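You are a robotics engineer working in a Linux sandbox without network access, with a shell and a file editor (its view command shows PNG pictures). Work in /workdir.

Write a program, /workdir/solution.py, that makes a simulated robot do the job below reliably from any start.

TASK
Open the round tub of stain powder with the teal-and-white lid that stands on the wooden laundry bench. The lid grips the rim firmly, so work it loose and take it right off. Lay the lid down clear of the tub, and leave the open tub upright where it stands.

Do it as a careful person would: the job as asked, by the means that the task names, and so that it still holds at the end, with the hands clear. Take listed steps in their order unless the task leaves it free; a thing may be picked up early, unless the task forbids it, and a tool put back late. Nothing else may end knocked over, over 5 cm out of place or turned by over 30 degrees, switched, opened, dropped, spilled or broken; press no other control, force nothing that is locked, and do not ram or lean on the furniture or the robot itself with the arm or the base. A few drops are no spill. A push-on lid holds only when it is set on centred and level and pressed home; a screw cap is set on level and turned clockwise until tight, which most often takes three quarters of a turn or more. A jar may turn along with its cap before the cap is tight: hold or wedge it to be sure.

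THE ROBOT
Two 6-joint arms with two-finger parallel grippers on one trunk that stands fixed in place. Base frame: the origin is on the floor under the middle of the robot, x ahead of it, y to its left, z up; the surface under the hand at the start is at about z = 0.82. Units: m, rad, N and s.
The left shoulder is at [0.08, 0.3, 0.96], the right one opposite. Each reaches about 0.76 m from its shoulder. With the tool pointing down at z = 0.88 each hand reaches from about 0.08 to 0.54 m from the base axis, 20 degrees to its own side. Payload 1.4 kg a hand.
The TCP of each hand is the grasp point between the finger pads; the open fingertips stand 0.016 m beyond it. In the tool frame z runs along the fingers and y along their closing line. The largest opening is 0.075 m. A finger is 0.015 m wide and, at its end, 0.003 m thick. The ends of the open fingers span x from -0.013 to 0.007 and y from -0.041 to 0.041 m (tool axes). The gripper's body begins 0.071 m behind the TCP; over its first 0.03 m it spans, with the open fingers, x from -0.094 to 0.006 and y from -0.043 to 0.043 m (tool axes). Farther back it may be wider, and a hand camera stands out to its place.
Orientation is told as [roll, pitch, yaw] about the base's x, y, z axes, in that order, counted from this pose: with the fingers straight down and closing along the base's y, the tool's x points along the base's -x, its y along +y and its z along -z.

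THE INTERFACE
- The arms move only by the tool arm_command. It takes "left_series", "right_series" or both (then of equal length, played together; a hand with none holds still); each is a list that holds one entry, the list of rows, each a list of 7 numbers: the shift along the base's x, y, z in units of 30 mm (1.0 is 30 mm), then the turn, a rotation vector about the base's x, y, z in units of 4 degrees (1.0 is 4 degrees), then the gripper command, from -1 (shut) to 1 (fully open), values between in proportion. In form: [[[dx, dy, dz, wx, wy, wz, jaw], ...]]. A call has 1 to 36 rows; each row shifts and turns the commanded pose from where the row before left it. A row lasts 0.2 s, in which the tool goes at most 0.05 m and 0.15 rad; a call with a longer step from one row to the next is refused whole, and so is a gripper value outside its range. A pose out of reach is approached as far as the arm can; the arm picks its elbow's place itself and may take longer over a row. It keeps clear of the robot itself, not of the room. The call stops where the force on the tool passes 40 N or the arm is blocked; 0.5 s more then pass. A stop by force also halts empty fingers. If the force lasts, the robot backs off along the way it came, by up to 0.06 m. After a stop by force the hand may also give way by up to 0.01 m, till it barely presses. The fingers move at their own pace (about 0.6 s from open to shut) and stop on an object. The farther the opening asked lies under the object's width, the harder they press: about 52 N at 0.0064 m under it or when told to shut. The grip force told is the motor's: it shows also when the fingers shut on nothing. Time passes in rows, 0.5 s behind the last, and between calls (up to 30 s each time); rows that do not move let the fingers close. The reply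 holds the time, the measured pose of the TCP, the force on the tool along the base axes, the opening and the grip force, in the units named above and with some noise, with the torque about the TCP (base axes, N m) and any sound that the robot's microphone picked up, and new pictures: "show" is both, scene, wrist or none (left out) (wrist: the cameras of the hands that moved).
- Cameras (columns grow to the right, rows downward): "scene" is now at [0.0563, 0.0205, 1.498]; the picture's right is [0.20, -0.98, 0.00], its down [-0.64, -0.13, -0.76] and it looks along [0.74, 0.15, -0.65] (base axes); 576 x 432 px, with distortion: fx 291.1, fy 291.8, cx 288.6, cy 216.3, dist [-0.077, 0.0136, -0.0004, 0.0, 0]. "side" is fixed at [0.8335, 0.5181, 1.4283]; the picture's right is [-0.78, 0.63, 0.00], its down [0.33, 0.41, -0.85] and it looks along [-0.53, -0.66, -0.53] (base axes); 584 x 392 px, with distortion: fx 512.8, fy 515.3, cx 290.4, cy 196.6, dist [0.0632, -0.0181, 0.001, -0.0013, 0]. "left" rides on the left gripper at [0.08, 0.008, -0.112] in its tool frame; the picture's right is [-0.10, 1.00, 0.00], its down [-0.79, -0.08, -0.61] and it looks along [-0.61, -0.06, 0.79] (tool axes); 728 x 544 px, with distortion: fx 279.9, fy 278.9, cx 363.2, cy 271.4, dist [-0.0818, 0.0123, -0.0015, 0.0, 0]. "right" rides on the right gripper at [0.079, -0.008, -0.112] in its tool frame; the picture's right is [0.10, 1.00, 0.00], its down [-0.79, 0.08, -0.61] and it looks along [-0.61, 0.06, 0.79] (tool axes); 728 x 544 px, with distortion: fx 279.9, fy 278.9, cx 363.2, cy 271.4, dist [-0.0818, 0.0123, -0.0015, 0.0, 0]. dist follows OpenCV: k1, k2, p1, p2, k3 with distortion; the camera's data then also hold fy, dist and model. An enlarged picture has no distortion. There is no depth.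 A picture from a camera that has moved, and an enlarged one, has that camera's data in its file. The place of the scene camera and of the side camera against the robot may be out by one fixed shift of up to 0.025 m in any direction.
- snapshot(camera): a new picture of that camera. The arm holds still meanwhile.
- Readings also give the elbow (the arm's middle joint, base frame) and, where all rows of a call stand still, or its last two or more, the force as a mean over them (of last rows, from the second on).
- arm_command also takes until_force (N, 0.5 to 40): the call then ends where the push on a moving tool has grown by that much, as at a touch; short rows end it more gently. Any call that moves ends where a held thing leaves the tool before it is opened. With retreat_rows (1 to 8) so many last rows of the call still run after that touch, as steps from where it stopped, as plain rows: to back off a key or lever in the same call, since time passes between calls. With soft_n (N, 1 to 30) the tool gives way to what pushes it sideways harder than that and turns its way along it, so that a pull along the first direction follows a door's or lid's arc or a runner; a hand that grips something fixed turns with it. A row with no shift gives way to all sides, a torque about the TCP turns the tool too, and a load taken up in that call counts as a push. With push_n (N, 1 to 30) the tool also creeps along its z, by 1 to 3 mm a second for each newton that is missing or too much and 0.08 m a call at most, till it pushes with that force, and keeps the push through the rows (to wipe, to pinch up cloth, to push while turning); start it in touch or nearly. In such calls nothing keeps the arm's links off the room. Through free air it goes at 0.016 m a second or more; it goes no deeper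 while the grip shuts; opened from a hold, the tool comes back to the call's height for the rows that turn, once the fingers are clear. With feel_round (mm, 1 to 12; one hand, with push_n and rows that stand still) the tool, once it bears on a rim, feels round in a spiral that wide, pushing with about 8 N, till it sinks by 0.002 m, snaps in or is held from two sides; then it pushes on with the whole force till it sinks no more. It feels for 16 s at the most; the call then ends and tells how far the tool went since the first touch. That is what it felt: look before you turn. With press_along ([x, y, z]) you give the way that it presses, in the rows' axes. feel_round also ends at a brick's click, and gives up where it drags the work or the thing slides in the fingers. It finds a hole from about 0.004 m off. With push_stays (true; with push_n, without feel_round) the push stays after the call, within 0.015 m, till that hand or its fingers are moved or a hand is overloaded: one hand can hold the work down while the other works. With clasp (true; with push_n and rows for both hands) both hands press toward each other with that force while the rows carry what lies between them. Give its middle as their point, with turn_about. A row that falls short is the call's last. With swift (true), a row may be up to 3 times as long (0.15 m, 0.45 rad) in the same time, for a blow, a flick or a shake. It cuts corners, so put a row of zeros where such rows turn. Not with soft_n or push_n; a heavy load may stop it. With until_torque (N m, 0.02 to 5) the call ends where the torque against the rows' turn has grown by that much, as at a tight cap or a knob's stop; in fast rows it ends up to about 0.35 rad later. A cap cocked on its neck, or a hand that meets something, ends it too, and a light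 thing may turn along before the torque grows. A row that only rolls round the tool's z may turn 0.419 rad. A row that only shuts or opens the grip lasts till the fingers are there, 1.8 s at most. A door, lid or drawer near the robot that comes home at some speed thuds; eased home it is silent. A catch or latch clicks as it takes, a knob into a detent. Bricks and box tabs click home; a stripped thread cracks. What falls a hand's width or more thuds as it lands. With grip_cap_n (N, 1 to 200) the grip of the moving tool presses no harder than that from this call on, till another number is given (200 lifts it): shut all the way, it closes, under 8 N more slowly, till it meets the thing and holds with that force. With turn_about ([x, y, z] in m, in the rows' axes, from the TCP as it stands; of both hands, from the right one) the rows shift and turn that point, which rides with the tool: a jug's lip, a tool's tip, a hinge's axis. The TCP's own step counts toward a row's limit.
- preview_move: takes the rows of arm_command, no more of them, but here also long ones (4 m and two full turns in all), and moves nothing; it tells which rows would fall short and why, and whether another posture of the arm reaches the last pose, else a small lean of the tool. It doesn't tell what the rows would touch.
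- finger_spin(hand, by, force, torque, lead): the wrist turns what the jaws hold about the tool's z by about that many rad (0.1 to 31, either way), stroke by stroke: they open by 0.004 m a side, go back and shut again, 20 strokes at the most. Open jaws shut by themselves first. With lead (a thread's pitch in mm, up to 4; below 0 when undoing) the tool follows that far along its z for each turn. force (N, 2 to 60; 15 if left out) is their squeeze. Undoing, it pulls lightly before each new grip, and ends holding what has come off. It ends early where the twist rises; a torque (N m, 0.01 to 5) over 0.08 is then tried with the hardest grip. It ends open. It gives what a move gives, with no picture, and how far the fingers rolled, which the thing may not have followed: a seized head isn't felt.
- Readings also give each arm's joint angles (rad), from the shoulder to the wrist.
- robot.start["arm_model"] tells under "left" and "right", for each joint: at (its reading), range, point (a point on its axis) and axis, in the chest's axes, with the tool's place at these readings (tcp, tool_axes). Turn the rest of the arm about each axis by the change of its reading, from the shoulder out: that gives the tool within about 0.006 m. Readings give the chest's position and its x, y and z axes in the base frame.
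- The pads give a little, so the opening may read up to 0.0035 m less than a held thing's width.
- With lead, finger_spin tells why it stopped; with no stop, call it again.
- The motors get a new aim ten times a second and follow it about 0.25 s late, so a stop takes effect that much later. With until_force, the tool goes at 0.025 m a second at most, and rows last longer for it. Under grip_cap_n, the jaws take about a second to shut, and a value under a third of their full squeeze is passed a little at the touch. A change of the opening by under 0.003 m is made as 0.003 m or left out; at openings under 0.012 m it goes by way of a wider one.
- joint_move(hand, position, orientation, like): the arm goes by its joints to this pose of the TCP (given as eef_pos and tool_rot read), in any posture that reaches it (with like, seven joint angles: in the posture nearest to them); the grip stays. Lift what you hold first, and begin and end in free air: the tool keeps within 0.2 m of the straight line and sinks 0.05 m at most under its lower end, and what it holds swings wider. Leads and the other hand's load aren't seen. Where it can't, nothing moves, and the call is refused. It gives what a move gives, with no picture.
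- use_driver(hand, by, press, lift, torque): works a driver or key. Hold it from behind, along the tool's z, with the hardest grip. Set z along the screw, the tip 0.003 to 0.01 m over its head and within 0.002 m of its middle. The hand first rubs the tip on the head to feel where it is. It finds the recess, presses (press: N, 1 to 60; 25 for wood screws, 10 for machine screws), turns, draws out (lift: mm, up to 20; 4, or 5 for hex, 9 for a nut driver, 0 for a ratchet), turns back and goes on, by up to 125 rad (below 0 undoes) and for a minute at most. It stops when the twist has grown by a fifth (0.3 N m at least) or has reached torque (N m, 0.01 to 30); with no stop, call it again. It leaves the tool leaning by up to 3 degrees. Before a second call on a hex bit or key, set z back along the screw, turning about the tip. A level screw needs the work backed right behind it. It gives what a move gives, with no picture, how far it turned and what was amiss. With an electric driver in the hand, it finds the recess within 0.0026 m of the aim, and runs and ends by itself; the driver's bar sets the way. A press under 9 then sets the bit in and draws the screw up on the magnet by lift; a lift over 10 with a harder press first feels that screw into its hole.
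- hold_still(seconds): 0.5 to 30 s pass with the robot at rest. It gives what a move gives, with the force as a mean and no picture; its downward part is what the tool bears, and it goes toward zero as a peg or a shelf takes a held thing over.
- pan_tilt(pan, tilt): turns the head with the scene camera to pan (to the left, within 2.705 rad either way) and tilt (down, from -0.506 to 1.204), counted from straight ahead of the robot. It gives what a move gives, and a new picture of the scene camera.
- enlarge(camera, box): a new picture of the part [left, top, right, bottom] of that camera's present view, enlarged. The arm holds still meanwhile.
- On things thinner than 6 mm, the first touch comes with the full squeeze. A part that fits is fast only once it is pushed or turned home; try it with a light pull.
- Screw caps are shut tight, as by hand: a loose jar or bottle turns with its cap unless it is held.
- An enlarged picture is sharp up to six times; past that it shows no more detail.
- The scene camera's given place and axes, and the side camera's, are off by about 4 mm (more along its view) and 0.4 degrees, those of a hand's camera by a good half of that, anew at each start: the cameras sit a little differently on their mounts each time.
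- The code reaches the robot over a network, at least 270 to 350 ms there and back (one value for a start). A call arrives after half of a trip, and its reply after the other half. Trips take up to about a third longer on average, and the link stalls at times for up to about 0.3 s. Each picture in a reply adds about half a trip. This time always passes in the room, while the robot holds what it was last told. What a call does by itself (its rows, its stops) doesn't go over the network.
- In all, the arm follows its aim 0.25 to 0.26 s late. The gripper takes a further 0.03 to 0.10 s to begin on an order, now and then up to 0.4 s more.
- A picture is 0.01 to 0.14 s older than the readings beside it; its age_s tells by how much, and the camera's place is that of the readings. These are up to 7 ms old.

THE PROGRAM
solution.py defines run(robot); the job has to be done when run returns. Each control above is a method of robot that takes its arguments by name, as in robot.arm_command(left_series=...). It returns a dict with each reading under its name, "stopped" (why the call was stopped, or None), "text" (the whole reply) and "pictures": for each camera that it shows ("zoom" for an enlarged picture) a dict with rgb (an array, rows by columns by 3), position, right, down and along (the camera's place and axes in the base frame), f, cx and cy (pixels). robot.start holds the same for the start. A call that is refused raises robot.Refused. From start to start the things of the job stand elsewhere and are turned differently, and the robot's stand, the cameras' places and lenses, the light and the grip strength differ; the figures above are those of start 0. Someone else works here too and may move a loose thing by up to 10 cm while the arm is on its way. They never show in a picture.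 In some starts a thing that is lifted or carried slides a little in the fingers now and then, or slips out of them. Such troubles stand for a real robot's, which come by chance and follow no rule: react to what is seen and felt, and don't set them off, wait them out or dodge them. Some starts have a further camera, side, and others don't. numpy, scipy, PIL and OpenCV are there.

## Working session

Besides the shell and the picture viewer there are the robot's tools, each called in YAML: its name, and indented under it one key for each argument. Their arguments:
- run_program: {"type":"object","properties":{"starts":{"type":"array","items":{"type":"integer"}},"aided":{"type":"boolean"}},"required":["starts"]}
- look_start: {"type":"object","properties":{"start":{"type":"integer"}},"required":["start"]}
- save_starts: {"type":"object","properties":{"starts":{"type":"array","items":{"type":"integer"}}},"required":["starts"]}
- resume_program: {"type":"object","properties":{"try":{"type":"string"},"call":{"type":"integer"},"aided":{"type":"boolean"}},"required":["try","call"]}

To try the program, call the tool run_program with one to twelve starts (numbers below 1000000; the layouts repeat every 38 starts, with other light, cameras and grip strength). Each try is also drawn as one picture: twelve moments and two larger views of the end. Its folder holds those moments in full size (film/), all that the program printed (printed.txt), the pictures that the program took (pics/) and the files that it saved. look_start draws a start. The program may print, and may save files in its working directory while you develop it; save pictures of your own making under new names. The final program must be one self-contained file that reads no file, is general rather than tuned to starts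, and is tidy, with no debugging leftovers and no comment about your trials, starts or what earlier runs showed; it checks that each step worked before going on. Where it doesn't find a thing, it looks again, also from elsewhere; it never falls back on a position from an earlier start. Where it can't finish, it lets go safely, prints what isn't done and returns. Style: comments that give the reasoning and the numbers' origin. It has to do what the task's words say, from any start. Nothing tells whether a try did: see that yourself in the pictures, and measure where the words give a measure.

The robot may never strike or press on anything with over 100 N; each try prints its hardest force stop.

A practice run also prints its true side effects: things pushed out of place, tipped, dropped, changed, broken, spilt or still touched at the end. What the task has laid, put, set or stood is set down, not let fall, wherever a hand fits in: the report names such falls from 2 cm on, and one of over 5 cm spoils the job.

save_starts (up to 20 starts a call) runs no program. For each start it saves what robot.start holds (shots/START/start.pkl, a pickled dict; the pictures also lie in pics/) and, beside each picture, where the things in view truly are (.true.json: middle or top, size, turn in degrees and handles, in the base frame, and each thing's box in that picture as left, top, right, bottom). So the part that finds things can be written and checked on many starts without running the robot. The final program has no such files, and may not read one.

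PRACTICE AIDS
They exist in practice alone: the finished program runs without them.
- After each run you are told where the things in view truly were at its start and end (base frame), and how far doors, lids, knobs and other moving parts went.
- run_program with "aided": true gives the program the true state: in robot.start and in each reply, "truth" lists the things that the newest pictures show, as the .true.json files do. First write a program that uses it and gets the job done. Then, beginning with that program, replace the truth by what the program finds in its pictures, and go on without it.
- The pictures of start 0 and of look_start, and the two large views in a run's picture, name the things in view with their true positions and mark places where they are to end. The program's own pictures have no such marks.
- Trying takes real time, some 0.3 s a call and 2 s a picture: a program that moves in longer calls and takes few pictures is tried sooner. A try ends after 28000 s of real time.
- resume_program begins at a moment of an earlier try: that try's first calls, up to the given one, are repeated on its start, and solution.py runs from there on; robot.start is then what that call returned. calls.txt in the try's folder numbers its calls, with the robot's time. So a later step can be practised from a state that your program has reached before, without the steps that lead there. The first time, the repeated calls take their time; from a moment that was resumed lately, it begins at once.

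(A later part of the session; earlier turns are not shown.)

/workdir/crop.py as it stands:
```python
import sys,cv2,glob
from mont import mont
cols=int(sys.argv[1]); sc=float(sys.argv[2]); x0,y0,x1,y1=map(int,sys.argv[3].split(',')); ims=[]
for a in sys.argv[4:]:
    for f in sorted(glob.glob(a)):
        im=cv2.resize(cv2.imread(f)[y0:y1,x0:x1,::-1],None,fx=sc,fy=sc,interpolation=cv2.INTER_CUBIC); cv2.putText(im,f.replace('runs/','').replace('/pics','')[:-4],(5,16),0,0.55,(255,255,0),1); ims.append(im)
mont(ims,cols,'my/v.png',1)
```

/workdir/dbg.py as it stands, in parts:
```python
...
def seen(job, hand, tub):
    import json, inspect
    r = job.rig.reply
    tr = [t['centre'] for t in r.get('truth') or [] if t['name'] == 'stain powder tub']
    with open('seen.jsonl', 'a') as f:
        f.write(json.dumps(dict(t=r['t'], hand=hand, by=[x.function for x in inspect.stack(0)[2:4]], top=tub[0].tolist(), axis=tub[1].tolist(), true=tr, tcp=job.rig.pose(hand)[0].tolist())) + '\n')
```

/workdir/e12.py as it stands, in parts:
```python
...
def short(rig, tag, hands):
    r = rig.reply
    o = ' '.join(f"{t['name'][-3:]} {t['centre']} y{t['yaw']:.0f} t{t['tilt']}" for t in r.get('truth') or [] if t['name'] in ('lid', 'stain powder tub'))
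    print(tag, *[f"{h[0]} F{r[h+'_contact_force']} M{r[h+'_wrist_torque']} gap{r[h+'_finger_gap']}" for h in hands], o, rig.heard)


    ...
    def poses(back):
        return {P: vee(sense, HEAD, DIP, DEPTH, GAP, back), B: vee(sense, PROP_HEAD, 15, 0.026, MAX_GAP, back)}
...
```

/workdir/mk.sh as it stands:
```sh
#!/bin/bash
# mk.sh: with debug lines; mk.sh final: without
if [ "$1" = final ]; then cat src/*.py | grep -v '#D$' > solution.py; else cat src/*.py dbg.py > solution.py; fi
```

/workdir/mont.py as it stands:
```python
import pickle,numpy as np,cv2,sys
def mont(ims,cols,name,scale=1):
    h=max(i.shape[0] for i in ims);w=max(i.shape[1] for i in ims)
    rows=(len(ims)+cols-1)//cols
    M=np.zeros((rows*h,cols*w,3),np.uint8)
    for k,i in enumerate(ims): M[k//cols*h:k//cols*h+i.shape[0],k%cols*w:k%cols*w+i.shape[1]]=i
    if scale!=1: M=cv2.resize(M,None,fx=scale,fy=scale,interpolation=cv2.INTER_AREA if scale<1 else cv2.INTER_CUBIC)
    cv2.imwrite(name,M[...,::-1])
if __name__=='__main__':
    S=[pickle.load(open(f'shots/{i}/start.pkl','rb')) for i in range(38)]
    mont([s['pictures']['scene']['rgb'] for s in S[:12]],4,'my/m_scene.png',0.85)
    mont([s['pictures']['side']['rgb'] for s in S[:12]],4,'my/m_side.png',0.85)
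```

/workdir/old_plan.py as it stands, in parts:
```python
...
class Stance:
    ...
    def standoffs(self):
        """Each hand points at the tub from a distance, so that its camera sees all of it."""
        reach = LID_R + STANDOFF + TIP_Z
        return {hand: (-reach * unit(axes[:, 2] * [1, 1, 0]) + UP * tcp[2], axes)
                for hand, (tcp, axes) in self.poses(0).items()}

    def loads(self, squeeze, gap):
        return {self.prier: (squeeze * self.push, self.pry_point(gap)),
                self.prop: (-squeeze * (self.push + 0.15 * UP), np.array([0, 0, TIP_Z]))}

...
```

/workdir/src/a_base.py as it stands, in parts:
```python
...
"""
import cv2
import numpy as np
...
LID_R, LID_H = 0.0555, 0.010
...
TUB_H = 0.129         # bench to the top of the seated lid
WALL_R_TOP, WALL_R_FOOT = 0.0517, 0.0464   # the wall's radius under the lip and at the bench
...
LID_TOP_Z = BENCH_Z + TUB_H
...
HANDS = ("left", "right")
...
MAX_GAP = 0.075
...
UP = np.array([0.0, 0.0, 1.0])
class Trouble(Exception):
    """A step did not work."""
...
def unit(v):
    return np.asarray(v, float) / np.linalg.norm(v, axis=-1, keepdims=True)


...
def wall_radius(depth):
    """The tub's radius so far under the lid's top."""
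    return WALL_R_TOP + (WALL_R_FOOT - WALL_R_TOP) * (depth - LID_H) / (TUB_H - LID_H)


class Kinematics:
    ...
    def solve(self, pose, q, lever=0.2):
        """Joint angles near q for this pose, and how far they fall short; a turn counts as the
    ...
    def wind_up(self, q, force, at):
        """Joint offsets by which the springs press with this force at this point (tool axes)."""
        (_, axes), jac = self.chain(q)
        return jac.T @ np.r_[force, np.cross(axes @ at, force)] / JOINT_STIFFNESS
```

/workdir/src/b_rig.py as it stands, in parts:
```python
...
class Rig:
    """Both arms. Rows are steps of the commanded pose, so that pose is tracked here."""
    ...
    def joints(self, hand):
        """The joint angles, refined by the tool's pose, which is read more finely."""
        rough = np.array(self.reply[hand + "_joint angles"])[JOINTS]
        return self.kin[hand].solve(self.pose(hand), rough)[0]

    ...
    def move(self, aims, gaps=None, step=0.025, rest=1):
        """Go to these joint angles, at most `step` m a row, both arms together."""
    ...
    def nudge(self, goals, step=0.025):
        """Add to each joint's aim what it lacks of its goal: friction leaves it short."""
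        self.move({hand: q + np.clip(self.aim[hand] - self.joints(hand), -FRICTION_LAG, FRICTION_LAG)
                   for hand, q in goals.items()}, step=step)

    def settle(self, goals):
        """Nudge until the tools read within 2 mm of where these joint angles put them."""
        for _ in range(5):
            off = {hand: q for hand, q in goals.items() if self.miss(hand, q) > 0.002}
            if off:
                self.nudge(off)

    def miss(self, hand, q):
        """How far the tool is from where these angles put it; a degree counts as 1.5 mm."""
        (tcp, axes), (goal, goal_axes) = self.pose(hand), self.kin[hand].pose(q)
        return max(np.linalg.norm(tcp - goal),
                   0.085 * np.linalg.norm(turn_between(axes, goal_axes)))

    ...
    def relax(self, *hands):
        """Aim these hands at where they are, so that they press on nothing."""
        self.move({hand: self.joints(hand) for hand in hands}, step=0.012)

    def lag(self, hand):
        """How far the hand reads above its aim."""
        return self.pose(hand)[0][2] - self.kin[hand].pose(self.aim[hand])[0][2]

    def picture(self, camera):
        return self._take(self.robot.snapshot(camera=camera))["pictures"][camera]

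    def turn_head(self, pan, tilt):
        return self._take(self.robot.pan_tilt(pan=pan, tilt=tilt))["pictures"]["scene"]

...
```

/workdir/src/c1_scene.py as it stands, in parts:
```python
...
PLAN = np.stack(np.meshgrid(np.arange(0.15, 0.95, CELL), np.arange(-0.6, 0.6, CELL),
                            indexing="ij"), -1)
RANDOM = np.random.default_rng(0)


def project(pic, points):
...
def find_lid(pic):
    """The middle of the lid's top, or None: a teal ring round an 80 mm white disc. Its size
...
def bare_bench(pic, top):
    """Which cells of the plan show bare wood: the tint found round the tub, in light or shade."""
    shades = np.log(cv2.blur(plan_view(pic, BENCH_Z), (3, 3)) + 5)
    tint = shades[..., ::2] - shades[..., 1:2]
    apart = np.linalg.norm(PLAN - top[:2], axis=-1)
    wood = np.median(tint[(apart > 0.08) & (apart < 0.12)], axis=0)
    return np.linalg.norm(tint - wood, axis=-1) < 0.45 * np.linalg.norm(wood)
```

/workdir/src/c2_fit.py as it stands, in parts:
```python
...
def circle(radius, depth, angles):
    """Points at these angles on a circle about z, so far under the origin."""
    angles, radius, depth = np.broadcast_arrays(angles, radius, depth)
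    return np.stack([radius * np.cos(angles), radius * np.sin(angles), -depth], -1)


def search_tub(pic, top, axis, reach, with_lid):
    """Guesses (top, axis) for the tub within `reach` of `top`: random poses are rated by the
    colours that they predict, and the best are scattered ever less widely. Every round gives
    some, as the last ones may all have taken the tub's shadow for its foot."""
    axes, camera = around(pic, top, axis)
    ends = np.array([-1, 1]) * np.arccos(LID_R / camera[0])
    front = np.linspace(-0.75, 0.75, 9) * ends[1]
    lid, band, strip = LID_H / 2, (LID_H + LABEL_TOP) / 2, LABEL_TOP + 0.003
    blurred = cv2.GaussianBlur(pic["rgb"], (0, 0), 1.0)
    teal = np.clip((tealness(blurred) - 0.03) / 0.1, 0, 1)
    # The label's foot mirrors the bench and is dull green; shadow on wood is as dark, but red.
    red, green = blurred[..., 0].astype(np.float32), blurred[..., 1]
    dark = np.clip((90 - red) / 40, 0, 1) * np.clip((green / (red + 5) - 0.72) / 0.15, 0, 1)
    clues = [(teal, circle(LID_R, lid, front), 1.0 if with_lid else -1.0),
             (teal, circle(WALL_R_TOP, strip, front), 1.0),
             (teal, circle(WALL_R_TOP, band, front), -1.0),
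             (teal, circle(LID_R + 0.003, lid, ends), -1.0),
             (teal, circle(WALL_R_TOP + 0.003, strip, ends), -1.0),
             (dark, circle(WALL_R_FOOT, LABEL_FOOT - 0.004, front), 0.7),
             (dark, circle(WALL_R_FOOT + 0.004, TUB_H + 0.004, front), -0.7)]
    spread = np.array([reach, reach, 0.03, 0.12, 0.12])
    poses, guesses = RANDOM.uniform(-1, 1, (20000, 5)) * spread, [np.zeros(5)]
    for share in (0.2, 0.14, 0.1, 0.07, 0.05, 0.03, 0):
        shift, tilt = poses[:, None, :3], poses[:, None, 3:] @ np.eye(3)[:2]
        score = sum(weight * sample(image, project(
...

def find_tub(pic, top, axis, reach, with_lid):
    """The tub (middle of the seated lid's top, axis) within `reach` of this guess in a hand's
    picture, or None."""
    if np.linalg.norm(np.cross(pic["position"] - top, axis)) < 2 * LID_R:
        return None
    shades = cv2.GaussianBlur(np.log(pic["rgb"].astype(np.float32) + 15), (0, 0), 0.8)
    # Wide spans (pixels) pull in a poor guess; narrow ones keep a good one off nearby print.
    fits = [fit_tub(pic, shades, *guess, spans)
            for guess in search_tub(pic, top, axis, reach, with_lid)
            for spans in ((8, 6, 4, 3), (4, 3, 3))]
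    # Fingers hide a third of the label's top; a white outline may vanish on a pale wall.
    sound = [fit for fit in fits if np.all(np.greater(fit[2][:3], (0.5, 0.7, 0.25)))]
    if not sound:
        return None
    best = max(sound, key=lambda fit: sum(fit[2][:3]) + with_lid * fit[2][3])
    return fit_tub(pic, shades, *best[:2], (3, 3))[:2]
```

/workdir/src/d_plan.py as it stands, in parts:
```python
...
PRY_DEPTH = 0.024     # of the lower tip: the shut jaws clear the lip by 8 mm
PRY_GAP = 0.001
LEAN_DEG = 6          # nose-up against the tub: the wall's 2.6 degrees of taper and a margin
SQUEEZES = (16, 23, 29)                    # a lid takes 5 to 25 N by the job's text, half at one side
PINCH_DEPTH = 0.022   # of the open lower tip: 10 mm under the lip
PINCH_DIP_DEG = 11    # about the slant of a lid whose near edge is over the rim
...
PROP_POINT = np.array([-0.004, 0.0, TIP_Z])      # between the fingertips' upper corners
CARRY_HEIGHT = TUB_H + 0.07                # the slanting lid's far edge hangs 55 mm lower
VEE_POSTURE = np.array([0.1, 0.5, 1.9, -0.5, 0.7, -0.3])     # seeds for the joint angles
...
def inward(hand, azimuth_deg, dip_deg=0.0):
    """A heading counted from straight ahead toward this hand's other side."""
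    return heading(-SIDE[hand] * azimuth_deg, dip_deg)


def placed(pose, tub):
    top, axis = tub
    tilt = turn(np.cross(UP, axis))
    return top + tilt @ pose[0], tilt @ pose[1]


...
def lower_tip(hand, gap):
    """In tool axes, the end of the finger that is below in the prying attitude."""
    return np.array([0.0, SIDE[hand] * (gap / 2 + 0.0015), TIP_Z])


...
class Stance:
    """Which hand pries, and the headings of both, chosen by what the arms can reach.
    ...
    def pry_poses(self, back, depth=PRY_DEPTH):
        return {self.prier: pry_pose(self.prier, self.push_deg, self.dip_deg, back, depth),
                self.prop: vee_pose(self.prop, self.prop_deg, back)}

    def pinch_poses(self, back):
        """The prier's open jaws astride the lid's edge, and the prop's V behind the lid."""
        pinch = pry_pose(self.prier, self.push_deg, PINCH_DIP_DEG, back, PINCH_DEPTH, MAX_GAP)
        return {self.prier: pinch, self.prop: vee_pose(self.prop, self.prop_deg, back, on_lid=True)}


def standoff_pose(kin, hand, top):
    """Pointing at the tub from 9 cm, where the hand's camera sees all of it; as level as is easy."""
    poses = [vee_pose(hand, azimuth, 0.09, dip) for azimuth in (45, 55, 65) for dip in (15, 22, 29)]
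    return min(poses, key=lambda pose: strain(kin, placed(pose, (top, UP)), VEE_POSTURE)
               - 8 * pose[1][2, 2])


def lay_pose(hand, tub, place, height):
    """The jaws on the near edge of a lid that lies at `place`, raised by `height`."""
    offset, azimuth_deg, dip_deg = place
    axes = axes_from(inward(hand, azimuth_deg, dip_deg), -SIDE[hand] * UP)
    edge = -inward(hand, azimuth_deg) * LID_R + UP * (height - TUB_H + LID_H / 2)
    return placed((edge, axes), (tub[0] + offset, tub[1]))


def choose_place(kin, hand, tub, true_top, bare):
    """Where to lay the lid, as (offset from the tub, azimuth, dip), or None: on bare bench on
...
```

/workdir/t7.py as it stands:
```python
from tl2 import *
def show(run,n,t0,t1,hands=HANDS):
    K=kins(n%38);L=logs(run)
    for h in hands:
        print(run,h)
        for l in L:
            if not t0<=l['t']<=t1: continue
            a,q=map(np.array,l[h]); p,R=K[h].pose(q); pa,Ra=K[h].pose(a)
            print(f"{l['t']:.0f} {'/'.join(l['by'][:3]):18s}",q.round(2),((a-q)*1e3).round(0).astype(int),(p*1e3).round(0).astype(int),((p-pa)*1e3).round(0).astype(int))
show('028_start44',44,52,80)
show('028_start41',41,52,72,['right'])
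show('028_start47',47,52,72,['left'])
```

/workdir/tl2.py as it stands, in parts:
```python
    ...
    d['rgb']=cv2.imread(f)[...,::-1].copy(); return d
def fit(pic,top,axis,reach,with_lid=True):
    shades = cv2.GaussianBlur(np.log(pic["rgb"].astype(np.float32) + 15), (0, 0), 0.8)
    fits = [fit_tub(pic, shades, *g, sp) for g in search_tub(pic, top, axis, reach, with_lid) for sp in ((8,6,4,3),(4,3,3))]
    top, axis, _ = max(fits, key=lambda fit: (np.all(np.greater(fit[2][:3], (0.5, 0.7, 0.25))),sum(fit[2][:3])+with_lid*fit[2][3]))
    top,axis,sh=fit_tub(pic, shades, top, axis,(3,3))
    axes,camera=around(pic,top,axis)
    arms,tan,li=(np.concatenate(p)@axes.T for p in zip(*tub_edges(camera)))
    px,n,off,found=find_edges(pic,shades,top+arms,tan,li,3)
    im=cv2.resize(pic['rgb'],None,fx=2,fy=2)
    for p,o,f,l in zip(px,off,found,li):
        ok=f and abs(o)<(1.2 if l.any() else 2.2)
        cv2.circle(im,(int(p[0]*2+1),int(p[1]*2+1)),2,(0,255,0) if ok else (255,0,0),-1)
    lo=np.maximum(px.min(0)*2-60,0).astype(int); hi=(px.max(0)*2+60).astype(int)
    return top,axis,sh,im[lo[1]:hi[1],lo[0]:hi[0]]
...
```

```bash
cd /workdir && cat > t13.py <<'E'
import json,sys,numpy as np
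for run in sys.argv[1:]:
    L=[json.loads(l) for l in open(f'runs/{run}/seen.jsonl')]
    for h in ('left','right'):
        print(run,h)
        for l in L:
            if l['hand']!=h: continue
            top=np.array(l['top']); tr=np.array(l['true'][0])+[0,0,0.066] if l['true'] else np.zeros(3)
            print(f"{l['t']:.0f} {'/'.join(l['by']):16s}",((top-tr)*1e3).round(0).astype(int),np.degrees(l['axis'][:2]).round(1),(np.array(l['tcp'])*1e3).round(0).astype(int),(tr*1e3).round(0).astype(int))
E
python3 t13.py 029_start44 029_start27; sed -i '/^show(/d' t7.py; cat >> t7.py <<'E'
if __name__=='__main__':
    run=sys.argv[1]; show(run,int(run.split('start')[1]),float(sys.argv[2]),float(sys.argv[3]),sys.argv[4:] or HANDS)
E
python3 t7.py 029_start44 55 92; ls runs/029_start44/pics | grep png | tr '\n' ' '
```

```text
029_start44 left
10 approach/work    [  7  -1 -22] [5.4 1.2] [506 -15 927] [ 610 -122  949]
18 approach/work    [ 8  5 -9] [6.5 0.3] [596 -42 905] [ 610 -122  949]
28 seat/pry         [ 5  3 -7] [6.3 0.2] [603 -59 915] [ 610 -122  949]
36 seat/pry         [ 5  3 -7] [ 6.  -0.1] [599 -62 916] [ 610 -122  949]
58 pry/work         [ 7  6 -7] [6.  0.3] [597 -43 907] [ 614 -123  949]
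029_start44 right
10 approach/work    [ 15   9 -17] [4.  0.6] [ 547 -241  927] [ 610 -122  949]
18 approach/work    [26 13  0] [ 3.1 -1.8] [ 591 -212  916] [ 610 -122  949]
28 seat/pry         [25 13  1] [ 3.2 -1.5] [ 609 -179  922] [ 610 -122  949]
43 gauge/pry        [23 17  1] [ 3.3 -1.7] [ 611 -172  926] [ 613 -122  949]
58 pry/work         [25 11  1] [ 3.3 -1.6] [ 604 -194  926] [ 614 -123  949]
62 lift/work        [ 18  18 -15] [5.  2.4] [ 609 -196  967] [ 614 -123  949]
67 seat/lift        [ 19  22 -18] [6.1 3.5] [ 612 -168  959] [ 614 -122  949]
72 seat/lift        [ 18  22 -18] [5.8 3.2] [ 613 -161  957] [ 616 -116  949]
79 seat/lift        [ 17  20 -17] [5.6 3. ] [ 613 -158  954] [ 617 -112  949]
85 gauge/lift       [ 16  19 -16] [5.1 2.5] [ 619 -156  958] [ 624 -111  949]
029_start27 left
11 approach/work    [ 2 -4  5] [0.3 0. ] [559 277 928] [631 152 949]
19 approach/work    [ 0 -2  6] [-0.3  0.8] [590 243 935] [631 152 949]
24 seat/pry         [ 0 -3  6] [-0.2  0.8] [600 218 932] [631 153 949]
32 gauge/pry        [-1 -7  7] [-0.2  0.7] [604 210 933] [634 153 949]
44 pry/work         [0 1 6] [-0.   0.7] [594 232 931] [634 153 949]
49 lift/work        [ 2 -1  6] [-0.1  0.4] [594 234 964] [634 153 949]
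55 seat/lift        [ 0 -3  5] [-0.2  0.7] [608 212 973] [634 153 949]
62 gauge/lift       [ 1 -3  6] [-0.3  0.7] [610 208 974] [638 155 949]
029_start27 right
11 approach/work    [0 8 4] [ 1.6 -1.3] [559  46 927] [631 152 949]
19 approach/work    [ 0 -1  6] [ 2.1 -2.1] [608  78 930] [631 152 949]
24 seat/pry         [-2  0  6] [ 2.  -1.9] [616  96 926] [631 153 949]
44 pry/work         [ 0 -1  7] [ 2.1 -1.5] [607  77 914] [634 153 949]
029_start44 left
56 press/pry/work     [ 0.4   1.08  0.91  0.05  0.66 -0.29] [  1  -4  13   8 -14  -4] [607 -68 918] [5 0 3]
58 go/go/pry          [ 0.37  1.02  1.05  0.03  0.61 -0.32] [ -5 -29  29 -16  -8 -10] [596 -42 907] [ 1 -3 -9]
62 go/go/lift         [ 0.35  1.01  1.    0.1   0.6  -0.33] [ -6 -24  10  -4 -15  -5] [602 -34 925] [  0  -3 -12]
65 seat/lift/work     [ 0.38  1.04  0.89  0.13  0.62 -0.31] [-1  6  4 -2 -1  3] [607 -54 942] [ 0 -1  5]
66 nudge/settle/seat  [ 0.38  1.05  0.89  0.13  0.62 -0.31] [-2  4 14 -8 -3  5] [607 -53 939] [ 1 -1  7]
67 nudge/settle/seat  [ 0.38  1.05  0.89  0.12  0.61 -0.31] [-2  3 20 -8 -3  5] [607 -53 939] [ 2 -1  8]
70 nudge/settle/seat  [ 0.38  1.05  0.89  0.13  0.62 -0.31] [ -2   3  22 -12  -5   6] [607 -53 939] [ 2 -1  8]
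71 nudge/settle/seat  [ 0.38  1.05  0.89  0.13  0.62 -0.31] [ -2   3  22 -12  -5   6] [607 -53 939] [ 2 -1  8]
72 nudge/settle/seat  [ 0.38  1.05  0.89  0.13  0.62 -0.31] [ -2   3  22 -12  -5   6] [607 -53 939] [ 2 -1  8]
74 nudge/settle/seat  [ 0.37  1.05  0.89  0.13  0.62 -0.31] [  0   3  20 -11  -5   7] [608 -52 938] [ 3 -1  8]
75 nudge/settle/seat  [ 0.37  1.05  0.89  0.12  0.62 -0.31] [ 0  3 19 -9 -6  6] [608 -52 938] [3 0 8]
77 nudge/settle/seat  [ 0.37  1.05  0.89  0.13  0.62 -0.31] [  1   0  23 -12 -11   8] [608 -52 936] [4 1 6]
78 nudge/settle/seat  [ 0.37  1.05  0.9   0.11  0.62 -0.3 ] [  3  -3  15   6 -15   1] [608 -52 934] [6 1 4]
79 nudge/settle/seat  [ 0.37  1.05  0.91  0.11  0.62 -0.3 ] [  4  -5   5  20 -19  -1] [607 -52 934] [7 2 0]
82 nudge/seat/lift    [ 0.37  1.06  0.85  0.16  0.63 -0.3 ] [ 17   5  -3  -3 -20   3] [610 -51 937] [ 9 11  0]
83 press/lift/work    [ 0.38  1.07  0.84  0.16  0.63 -0.29] [ 52   9   9 -18 -55   7] [610 -53 937] [27 31  3]
85 relax/lift/work    [ 0.37  1.07  0.84  0.17  0.63 -0.29] [ 4 -3  5 -1 -6 -3] [613 -51 937] [3 2 0]
88 shift/lift/work    [ 0.37  1.07  0.83  0.17  0.64 -0.29] [ 7 -4  7 -1 -9 -3] [615 -49 937] [4 4 0]
90 shift/lift/work    [ 0.37  1.07  0.84  0.16  0.64 -0.29] [  9  -3   4   0 -15  -3] [616 -47 936] [ 6  6 -1]
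029_start44 right
56 press/pry/work     [-0.09  1.27  1.23 -1.3   0.29  1.99] [  9  -2   2 -11   7   7] [ 611 -176  924] [ 1 -5 -2]
58 go/go/pry          [-0.12  1.27  1.25 -1.4   0.27  2.05] [ -2  18   1 -18  -6  13] [ 604 -194  925] [2 1 8]
62 go/go/lift         [-0.12  0.99  1.07  0.23  0.28  0.95] [  0  -6  -2   6   6 -11] [ 609 -196  966] [ 0  0 -2]
65 seat/lift/work     [-0.07  1.    1.04  0.32  0.37  0.9 ] [  6  -2  -6   9   6 -12] [ 610 -170  957] [ 0 -3 -1]
66 nudge/settle/seat  [-0.07  1.    1.01  0.36  0.37  0.88] [  8  -5  18 -23   4   3] [ 611 -169  961] [ 1 -4  2]
67 nudge/settle/seat  [-0.06  1.    1.02  0.33  0.37  0.89] [  9  -8  27 -25   2   8] [ 612 -168  958] [ 3 -5  2]
70 nudge/settle/seat  [-0.05  1.01  0.99  0.4   0.4   0.87] [ 13  -1  23 -31   1  11] [ 612 -164  958] [ 2 -7  4]
71 nudge/settle/seat  [-0.05  1.    0.99  0.38  0.4   0.88] [ 14   7  15 -23  -1   9] [ 612 -162  958] [ 2 -8  6]
72 nudge/settle/seat  [-0.05  1.01  0.98  0.38  0.39  0.88] [ 12   9  14 -16  -1   5] [ 613 -161  957] [ 2 -7  8]
74 nudge/settle/seat  [-0.05  1.01  0.99  0.36  0.4   0.9 ] [ 16   6  28 -28   0  10] [ 614 -158  957] [ 4 -9  9]
75 nudge/settle/seat  [-0.04  1.01  1.01  0.33  0.4   0.91] [ 18   5  20 -13   2   6] [ 613 -158  954] [  4 -10   8]
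77 nudge/settle/seat  [-0.04  1.01  1.01  0.33  0.4   0.91] [ 18   5  20 -12   2   6] [ 613 -157  954] [  4 -10   8]
78 nudge/settle/seat  [-0.04  1.01  1.01  0.33  0.4   0.91] [ 18   5  20 -12   2   6] [ 613 -157  954] [  4 -10   8]
79 nudge/settle/seat  [-0.04  1.01  1.01  0.33  0.4   0.91] [ 18   5  20 -12   2   6] [ 613 -157  954] [  4 -10   8]
82 nudge/seat/lift    [-0.04  1.01  1.01  0.32  0.41  0.94] [ 31  10   8 -25   4  11] [ 615 -153  954] [  3 -17   6]
83 press/lift/work    [-0.04  1.02  1.    0.32  0.41  0.93] [ 41  -3   3 -42 -13  18] [ 617 -153  954] [  5 -24  -6]
85 relax/lift/work    [-0.04  1.02  0.97  0.35  0.42  0.92] [  4  -3  23 -27  -3   5] [ 619 -156  957] [ 2 -3  3]
88 shift/lift/work    [-0.05  1.02  0.99  0.35  0.43  0.92] [  4  -8  12 -11 -20  -4] [ 619 -161  950] [ 3 -3 -4]
90 shift/lift/work    [-0.04  1.02  0.98  0.33  0.43  0.95] [ 24   6  -5 -25  -8  11] [ 622 -158  953] [  1 -14  -1]
000_left.png 000_right.png 000_scene.png 000_side.png 001_scene.png 003_scene.png 005_scene.png 007_left.png 008_right.png 011_left.png 012_right.png 020_left.png 022_right.png 029_left.png 034_right.png 046_left.png 047_right.png 049_right.png 054_right.png 059_right.png 066_right.png 071_right.png 072_left.png 075_right.png 077_right.png 082_right.png 084_right.png 088_right.png 099_right.png 102_right.png 112_right.png 114_right.png 119_scene.png 
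```

```bash
cd /workdir && python3 crop.py 3 1.6 190,60,540,340 runs/029_start44/pics/0{54,66,71,75,77}_right.png runs/029_start44/pics/072_left.png
```

```text
(no output)
```

View /workdir/my/v.png

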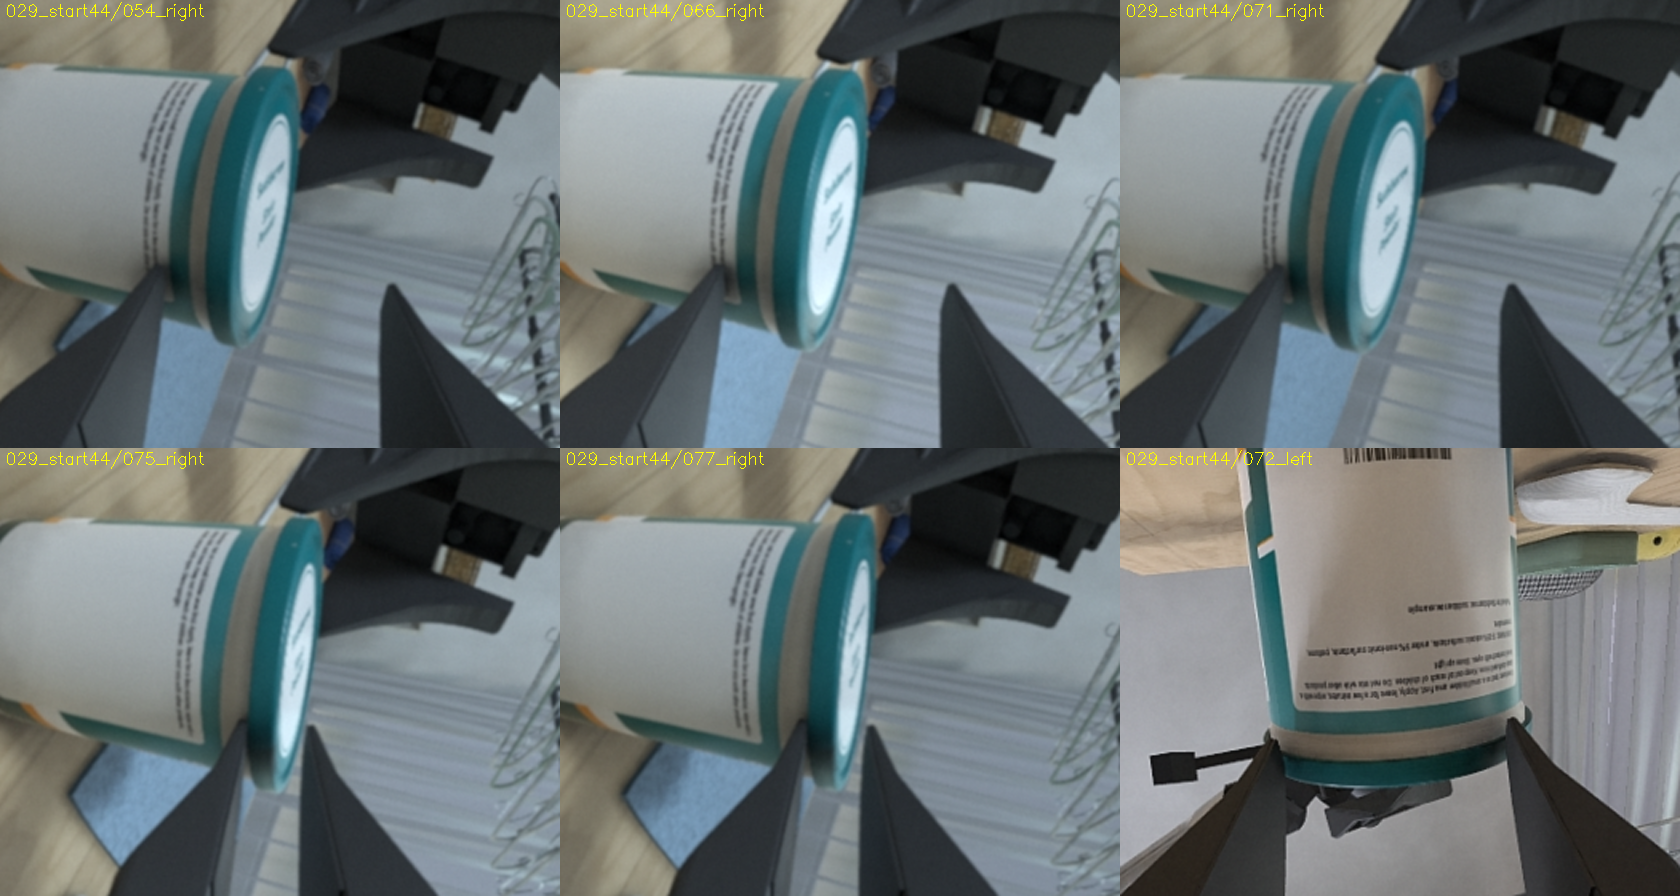

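```bash
cd /workdir && python3 - <<'E'
def sub(f,a,b):
    t=open(f).read(); assert t.count(a)==1,(f,a,t.count(a)); open(f,'w').write(t.replace(a,b))
f='src/c2_fit.py'
sub(f,"def search_tub(pic, top, axis, reach, with_lid):","def search_tub(pic, top, axis, reach, lid):")
sub(f,"    lid, band, strip = LID_H / 2,","    skirt, band, strip = LID_H / 2,")
sub(f,"circle(LID_R, lid, front), 1.0 if with_lid else -1.0)","circle(LID_R, skirt, front), lid)")
sub(f,"circle(LID_R + 0.003, lid, ends)","circle(LID_R + 0.003, skirt, ends)")
sub(f,'''def find_tub(pic, top, axis, reach, with_lid):
    """The tub (middle of the seated lid's top, axis) within `reach` of this guess in a hand's
    picture, or None."""''','''def find_tub(pic, top, axis, reach, lid):
    """The tub (middle of the seated lid's top, axis) within `reach` of this guess in a hand's
    picture, or None. `lid` is LID_ON, LID_AJAR or LID_OFF."""''')
sub(f,"with_lid * fit[2][3]","(lid == LID_ON) * fit[2][3]")
sub('src/c1_scene.py',"RANDOM = np.random.default_rng(0)\n","RANDOM = np.random.default_rng(0)\nLID_ON, LID_AJAR, LID_OFF = 1.0, 0.0, -1.0     # how much teal at the lid's seat speaks for a pose\n")
sub('src/d_plan.py',"SQUEEZES = (16, 23, 29)                    # a lid takes 5 to 25 N by the job's text, half at one side","SQUEEZES = (16, 23, 29)     # a push fit takes 5 to 25 N to pull off, half of that at one side")
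sub('src/d_plan.py',"PINCH_DEPTH = 0.022   # of the open lower tip: 10 mm under the lip","PINCH_DEPTH = 0.02    # of the open lower tip: 8 mm under the lip")
E
cat > src/e_job.py <<'E'


# ---- The job -----------------------------------------------------------------------------------
TRIES = 7
HIGH = 0.12           # over the standoff, a hand and its camera pass above the tub
LINE_UP = 0.013       # a hand's camera may put the tub up to 10 mm too far away
HEAD_VIEWS = ((0.0, 0.95), (0.5, 0.9), (-0.5, 0.9), (0.0, 1.2), (0.0, 0.6))    # pan, tilt

# The prier's lower tip: how far under the tub's top and from its axis, and how far nose-up.
Tip = namedtuple("Tip", "depth radius lean")


class Job:
    def __init__(self, robot):
        self.rig = Rig(robot)
        self.bare = np.zeros(PLAN.shape[:2], bool)      # bench seen bare in any picture
        self.top = None       # the seated lid's top by the head camera
        self.tubs = {}        # the tub by each hand's camera, so in that arm's own readings
        self.standoffs, self.stance, self.place, self.touch = {}, None, None, {}
        self.loose, self.failed_pries = False, 0

    # -- Looking
    def head_pictures(self):
        """The head's present view, then as many others as are asked for."""
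        yield self.rig.picture("scene")
        for view in HEAD_VIEWS:
            yield self.rig.turn_head(*view)

    def locate(self):
        """Where the lid's top is, be it on the tub or on the bench."""
        for pic in self.head_pictures():
            lid = find_lid(pic)
            if lid is not None:
                self.bare |= bare_bench(pic, lid)
                return lid
        raise Trouble("the lid is not in sight")

    def measure(self, hand, reach=0.02, lid=LID_ON):
        """The tub by this hand's camera, or None."""
        for wider in (0, 0.01, 0.02):
            tub = find_tub(self.rig.picture(hand), *self.tubs[hand], reach + wider, lid)
            if tub is not None:
                seen(self, hand, tub)  #D
                return tub
            say('   no fit', hand, wider)  #D
        return None

    def sight(self, hands=HANDS, reach=0.02, lid=LID_ON):
        for hand in hands:
            tub = self.measure(hand, reach, lid)
            if tub is None:
                raise Trouble(f"the {hand} camera does not see the tub standing where it was")
            self.tubs[hand] = tub

    def gauge(self, lid=LID_ON):
        """The prier's lower tip against the tub, by that hand's camera."""
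        hand = self.stance.prier
        self.sight([hand], lid=lid)
        (top, axis), (tcp, axes) = self.tubs[hand], self.rig.pose(hand)
        tip = tcp + axes @ lower_tip(hand, self.rig.gap(hand)) - top
        say(f"   depth {-tip@axis*1e3:.1f} out {(np.linalg.norm(np.cross(tip, axis))-wall_radius(-tip@axis))*1e3:.1f} lean {np.degrees(np.arcsin(axes[:, 2] @ axis)):.1f}")  #D
        return Tip(-tip @ axis, np.linalg.norm(np.cross(tip, axis)), np.arcsin(axes[:, 2] @ axis))

    def holds_lid(self):
        """The lid's 10 mm edge reads up to 3.5 mm less between the pads."""
        return (self.stance is not None and self.rig.opening[self.stance.prier] == 0
                and self.rig.gap(self.stance.prier) > 0.004)

    # -- Closing in
    def go(self, poses, gaps=None, **options):
        self.rig.go({hand: placed(pose, self.tubs[hand]) for hand, pose in poses.items()},
                    gaps, **options)

    def goals(self, poses):
        return {hand: self.rig.solve(hand, placed(pose, self.tubs[hand]))
                for hand, pose in poses.items()}

    def withdraw(self):
        """Ease off, back away on the level, and rise until the tips are 5 cm above the tub."""
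        rig = self.rig
        if self.tubs:
            rig.relax(*HANDS)
            rig.shift({hand: 0.04 * unit((rig.pose(hand)[0] - self.tubs[hand][0]) * [1, 1, 0])
                       for hand in HANDS}, step=0.008)
        rig.shift({hand: max(0.0, LID_TOP_Z + 0.05 - rig.pose(hand)[0][2]) * UP for hand in HANDS})

    def approach(self, top):
        """From above to 35 mm beside the tub, looking on the way, as it may have been moved."""
        rig = self.rig
        for _ in range(4):
            self.standoffs = {hand: standoff_pose(rig.kin[hand], hand, top) for hand in HANDS}
            rig.go({hand: placed(pose, (top + HIGH * UP, UP))
                    for hand, pose in self.standoffs.items()},
                   dict.fromkeys(HANDS, MAX_GAP), postures=dict.fromkeys(HANDS, VEE_POSTURE))
            aimed_at, top = top, self.locate()
            if np.linalg.norm(top - aimed_at) < 0.015:
                break
        self.top, self.tubs = top, dict.fromkeys(HANDS, (top, UP))
        note(self, 'high')  #D
        self.go(self.standoffs)
        self.sight(reach=0.045)
        note(self, 'standoff')  #D
        stance = self.stance = Stance(rig.kin, self.tubs)
        say(np.round(top, 3), stance.prier, 'push', stance.push_deg, 'dip', stance.dip_deg, 'skew', 180 - stance.push_deg - stance.prop_deg)  #D
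        self.go(stance.pry_poses(0.035), {stance.prier: PRY_GAP}, postures=stance.postures)
        self.sight(reach=0.025)
        note(self, '35mm')  #D

    def seat(self, poses, watchers):
        """Bring both hands into touch with the tub; `poses` gives their poses so far short.
        They line up first, until the cameras of the `watchers` find them within 4 mm."""
        rig = self.rig
        goals = self.goals(poses(LINE_UP))
        rig.move(goals, step=0.008)
        for _ in range(3):
            rig.settle(goals)
            self.sight(watchers)
            goals = self.goals(poses(LINE_UP))
            say('   miss', *(f'{h[0]} {rig.miss(h, q) * 1e3:.1f}' for h, q in goals.items()))  #D
            watchers = [hand for hand in watchers if rig.miss(hand, goals[hand]) > 0.004]
            if not watchers:
                break
        self.touch = self.goals(poses(0.003))
        rig.nudge(self.touch, step=0.004)
        note(self, 'touch')  #D

    def press(self, squeeze, gap=PRY_GAP, opened=0.0, tilt=0.0, rest=1):
        """Squeeze the tub between the hands by winding up the joints' springs. The prier's jaws
        are `opened` from `gap` about their lower tip; `tilt` leans the tub toward the prop."""
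        rig, stance, aims = self.rig, self.stance, {}
        for hand, q in self.touch.items():
            tcp, axes = rig.kin[hand].pose(q)
            shift = tilt * (TUB_H - PRY_DEPTH) * stance.push
            if hand == stance.prier:
                # A tilted tub hangs on this finger with about half of its 5 N.
                at = lower_tip(hand, gap + opened)
                force = squeeze * stance.push + min(2.3, 60 * tilt) * UP
                shift += tilt * (WALL_R_TOP + WALL_R_FOOT) * UP + axes @ (lower_tip(hand, gap) - at)
            else:
                # Bearing down a little keeps the tub's foot from sliding.
                at, force = PROP_POINT, -squeeze * (stance.push + 0.15 * UP)
            q = rig.solve(hand, (tcp + shift, axes), q)
            aims[hand] = q + rig.kin[hand].wind_up(q, force, at)
        rig.move(aims, {stance.prier: gap + opened}, 0.012, rest)

    # -- The lid
    def pry(self):
        """Work the lid loose. Friction at the lower tip bears half of the squeeze; where that
        is too little the tip slides down the wall, and the next try squeezes harder."""
        rig, stance = self.rig, self.stance
        squeeze = SQUEEZES[min(self.failed_pries, len(SQUEEZES) - 1)]
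        self.seat(stance.pry_poses, HANDS)
        self.press(squeeze / 3)
        self.press(squeeze)
        note(self, f'N{squeeze}'); prop_gauge(self)  #D
        tilt = 0.0
        for _ in range(4):
            tip = self.gauge()
            lack = np.radians(LEAN_DEG) - tip.lean
            if lack < 0.025:
                break
            tilt = min(tilt + lack, 0.22)
            self.press(squeeze, tilt=tilt, rest=2)
        # The upper finger meets the lip at an opening of about depth - 15 mm. Small steps lift
        # the popped lid too little to unseat its skirt; the jaws may skip steps under 3 mm.
        rig.heard = ""
        for opened in np.arange(0.004, np.clip(tip.depth, 0.02, 0.035), 0.004):
            self.press(squeeze, opened=opened, tilt=tilt, rest=3)
            if "pop" in rig.heard:
                break
        # Without a pop, a lower tip that kept its place shows that the lid was loose already.
        self.loose = "pop" in rig.heard or self.gauge(LID_AJAR).depth < tip.depth + 0.003
        note(self, f'opened{opened:.3f} tilt{np.degrees(tilt):.0f} loose {self.loose}')  #D
        self.failed_pries += not self.loose
        # The jaws shut before the hand moves, or the upper finger would drag the lid askew.
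        self.press(squeeze, tilt=tilt, rest=3)
        for share in (1, 1 / 3, 0):
            self.press(share * squeeze)
        self.go(stance.pry_poses(0.03, PRY_DEPTH + 0.008), step=0.008)
        self.sight(reach=0.025)
        note(self, 'back')  #D

    def pick_place(self):
        """Choose the lid's place by where the tub stands now, if the hands do not hide that."""
        top, hand = find_lid(self.rig.picture("scene")), self.stance.prier
        if top is not None and top[2] == LID_TOP_Z:
            self.top = top
        self.place = choose_place(self.rig.kin[hand], hand, self.tubs[hand], self.top, self.bare)
        say('   place', top, self.place)  #D
        if self.place is None:
            raise Trouble("there is no bare place for the lid")

    def pinch(self):
        """Take the loose lid by its edge.

        The lip overhangs by under 4 mm, too little for a safe grip. So the lower finger raises
        the edge over the rim and slides in under it, while the prop keeps the lid from giving
        way. The prop also centres a lid that sits askew."""
        rig, stance, hand = self.rig, self.stance, self.stance.prier
        self.go(stance.pinch_poses(0.03), {hand: MAX_GAP}, step=0.008)
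        self.sight([hand], 0.025)
        self.seat(stance.pinch_poses, [hand])       # the raised prop cannot see the tub's foot
        # A bare touch: under a press, friction would lift the tub along with the rising finger.
        self.press(5, MAX_GAP)
        rig.relax(*HANDS)
        note(self, 'in', (hand,))  #D
        wall = self.gauge()
        if wall.depth < LID_H + 0.001:
            raise Trouble("the finger is not under the lid's lip")
        # The jaws, far more exact than the arm, raise the tip to 8 mm over the rim. The hand
        # gives way by as much as its dip and the wall's taper bring the tip nearer.
        gap = max(MAX_GAP - 2 * (wall.depth + 0.008), 0.015)
        give = wall.depth * np.sin(np.radians(PINCH_DIP_DEG + 2.6))
        rig.shift({hand: -give * stance.push}, {hand: gap}, 0.002)
        for _ in range(5):
            note(self, 'raised', (hand,))  #D
            tip = self.gauge(LID_AJAR)
            inside = wall.radius - tip.radius
            if inside > 0.006:
                break
            if tip.depth > -0.003:
                rig.shift({hand: (tip.depth + 0.01) * UP}, step=0.004)
            else:
                rig.shift({hand: (0.013 - inside) * stance.push}, step=0.004)
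        rig.relax(*HANDS)
        self.go({stance.prop: stance.pinch_poses(0.03)[stance.prop]}, step=0.008)
        rig.move({}, {hand: 0.0}, rest=4)
        note(self, 'pinch', (hand,))  #D

    def lift(self):
        """Lift the lid, and see that the tub stays behind."""
        rig, hand = self.rig, self.stance.prier
        if not self.holds_lid():
            raise Trouble("the jaws missed the lid")
        pinched = rig.aim[hand]
        rig.shift({hand: 0.035 * UP}, step=0.008)
        note(self, 'lift', (hand,))  #D
        tub = self.measure(hand, lid=LID_OFF)
        say('   apart', tub and (rig.pose(hand)[0] - tub[0]) @ tub[1])  #D
        # A lid that is still on the tub has its edge level with the tub's top.
        if tub is None or (rig.pose(hand)[0] - tub[0]) @ tub[1] < 0.02:
            self.loose = False
            rig.move({hand: pinched}, step=0.008)
            rig.relax(hand)
            rig.move({}, {hand: 0.03}, rest=3)
            raise Trouble("the lid did not come off the tub")

    def sink(self, hand, free):
        """Lower the hand until it trails by 6 mm more than in `free` air: a touch of 1 to 2 N."""
        for _ in range(20):
            self.rig.shift({hand: -0.008 * UP}, step=0.004)
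            say(f'{(self.rig.lag(hand)-free)*1e3:.0f}', end=' ')  #D
            if self.rig.lag(hand) - free > 0.006:
                return
        raise Trouble("the hand does not feel the bench")

    def lay(self):
        """Set the lid's far edge on the bench, let the near one down on the open lower finger
        and draw that out from under it."""
        rig, hand, prop = self.rig, self.stance.prier, self.stance.prop
        tub, (_, azimuth, dip) = self.tubs[hand], self.place
        rig.shift({hand: 0.015 * UP})
        rig.go({hand: lay_pose(hand, tub, self.place, CARRY_HEIGHT),
                prop: placed(self.standoffs[prop], self.tubs[prop])},
               step=0.02, postures=self.stance.postures)
        rig.picture(hand); note(self, 'over', (hand,))  #D
        slant = 2 * LID_R * np.sin(np.radians(dip))
        rig.go({hand: lay_pose(hand, tub, self.place, slant + 0.05)}, step=0.02)
        rig.shift({hand: -0.02 * UP}, step=0.004)       # friction settles to a steady lag
        free = rig.lag(hand)
        self.sink(hand, free)
        note(self, 'edge', (hand,))  #D
        rig.relax(hand)
        rig.move({}, {hand: 0.034}, rest=3)             # room for the lid to swing level
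        self.sink(hand, free)
        note(self, 'down', (hand,))  #D
        rig.shift({hand: -0.055 * inward(hand, azimuth) + 0.015 * UP}, step=0.006)
        note(self, 'out', (hand,))  #D
        self.sight([prop], 0.03, LID_OFF)

    def work(self):
        """Go on from whatever state the things are in."""
        if not self.holds_lid():
            self.withdraw()
            lid = self.locate()
            if lid[2] == LID_TOP_Z:
                self.approach(lid)
                for _ in SQUEEZES:
                    if not self.loose:
                        self.pry()
                self.pick_place()
                self.pinch()
                self.lift()
        if self.holds_lid():
            self.lay()
            self.withdraw()
        lid = self.locate()
        note(self, 'end'); say(lid)  #D
        if lid[2] == LID_TOP_Z:
            raise Trouble("the lid is still on the tub")
        if np.linalg.norm((lid - self.top)[:2]) < 2 * LID_R + 0.01:
            raise Trouble("the lid lies too near the tub")


def run(robot):
    job = Job(robot)
    job.locate()
    note(job, 'start')  #D
    for _ in range(4):
        try:
            job.work()
            print("Done: the tub is open and its lid lies on the bench.")
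            return
        except (Trouble, robot.Refused) as trouble:
            print(f"Hitch: {trouble}")
            note(job, f'HITCH {trouble}')  #D
E
cat > dbg.py <<'E'


def say(*a, **k):
    with open('dbg.txt', 'a') as f:
        print(*a, file=f, **k)


def note(job, tag, hands=()):
    r = job.rig.reply
    o = ' '.join(f"{t['name'][-3:]} {' '.join(f'{c*1e3:.0f}' for c in t['centre'])} y{t['yaw']:.0f} t{t['tilt']}" for t in r.get('truth') or [] if t['name'] in ('lid', 'stain powder tub'))
    if o == getattr(job, 'o', ''): o = ''
    elif o: job.o = o
    s = []
    for h in hands:
        p, R = job.rig.pose(h); cp, cR = job.rig.kin[h].pose(job.rig.aim[h])
        s.append(f"e{np.linalg.norm(p-cp)*1e3:.0f} ez{(p-cp)[2]*1e3:.0f} gap{r[h+'_finger_gap']*1e3:.0f}")
    say(f"{tag} t{r['t']:.0f}", *s, o, job.rig.heard if job.rig.heard != getattr(job, 'h', '') else ''); job.h = job.rig.heard


def log(rig):
    import json, inspect
    with open('log.jsonl', 'a') as f:
        f.write(json.dumps(dict(t=rig.reply['t'], by=[x.function for x in inspect.stack(0)[2:5]], **{h: [rig.aim[h].tolist(), rig.joints(h).tolist()] for h in HANDS})) + '\n')


def seen(job, hand, tub):
    import json, inspect
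    r = job.rig.reply
    tr = [t['centre'] for t in r.get('truth') or [] if t['name'] == 'stain powder tub']
    with open('seen.jsonl', 'a') as f:
        f.write(json.dumps(dict(t=r['t'], hand=hand, by=[x.function for x in inspect.stack(0)[3:5]], top=tub[0].tolist(), axis=tub[1].tolist(), true=tr, tcp=job.rig.pose(hand)[0].tolist())) + '\n')


def prop_gauge(job):
    h = job.stance.prop
    tub = job.measure(h)
    if tub:
        p, R = job.rig.pose(h)
        tips = [p + R @ (PROP_POINT + [0, s * MAX_GAP / 2, 0]) - tub[0] for s in (-1, 1)]
        say('   prop', *(f"d{-t@tub[1]*1e3:.0f} out{(np.linalg.norm(np.cross(t, tub[1]))-wall_radius(-t@tub[1]))*1e3:.1f}" for t in tips))
E
sed -i 's/^import cv2$/from collections import namedtuple\n\nimport cv2/' src/a_base.py; sed -i 's/with_lid=True/with_lid=1.0/; s/with_lid\*fit/(with_lid==1)*fit/' tl2.py; ./mk.sh; python3 -c "import solution"
```

```text
(no output)
```

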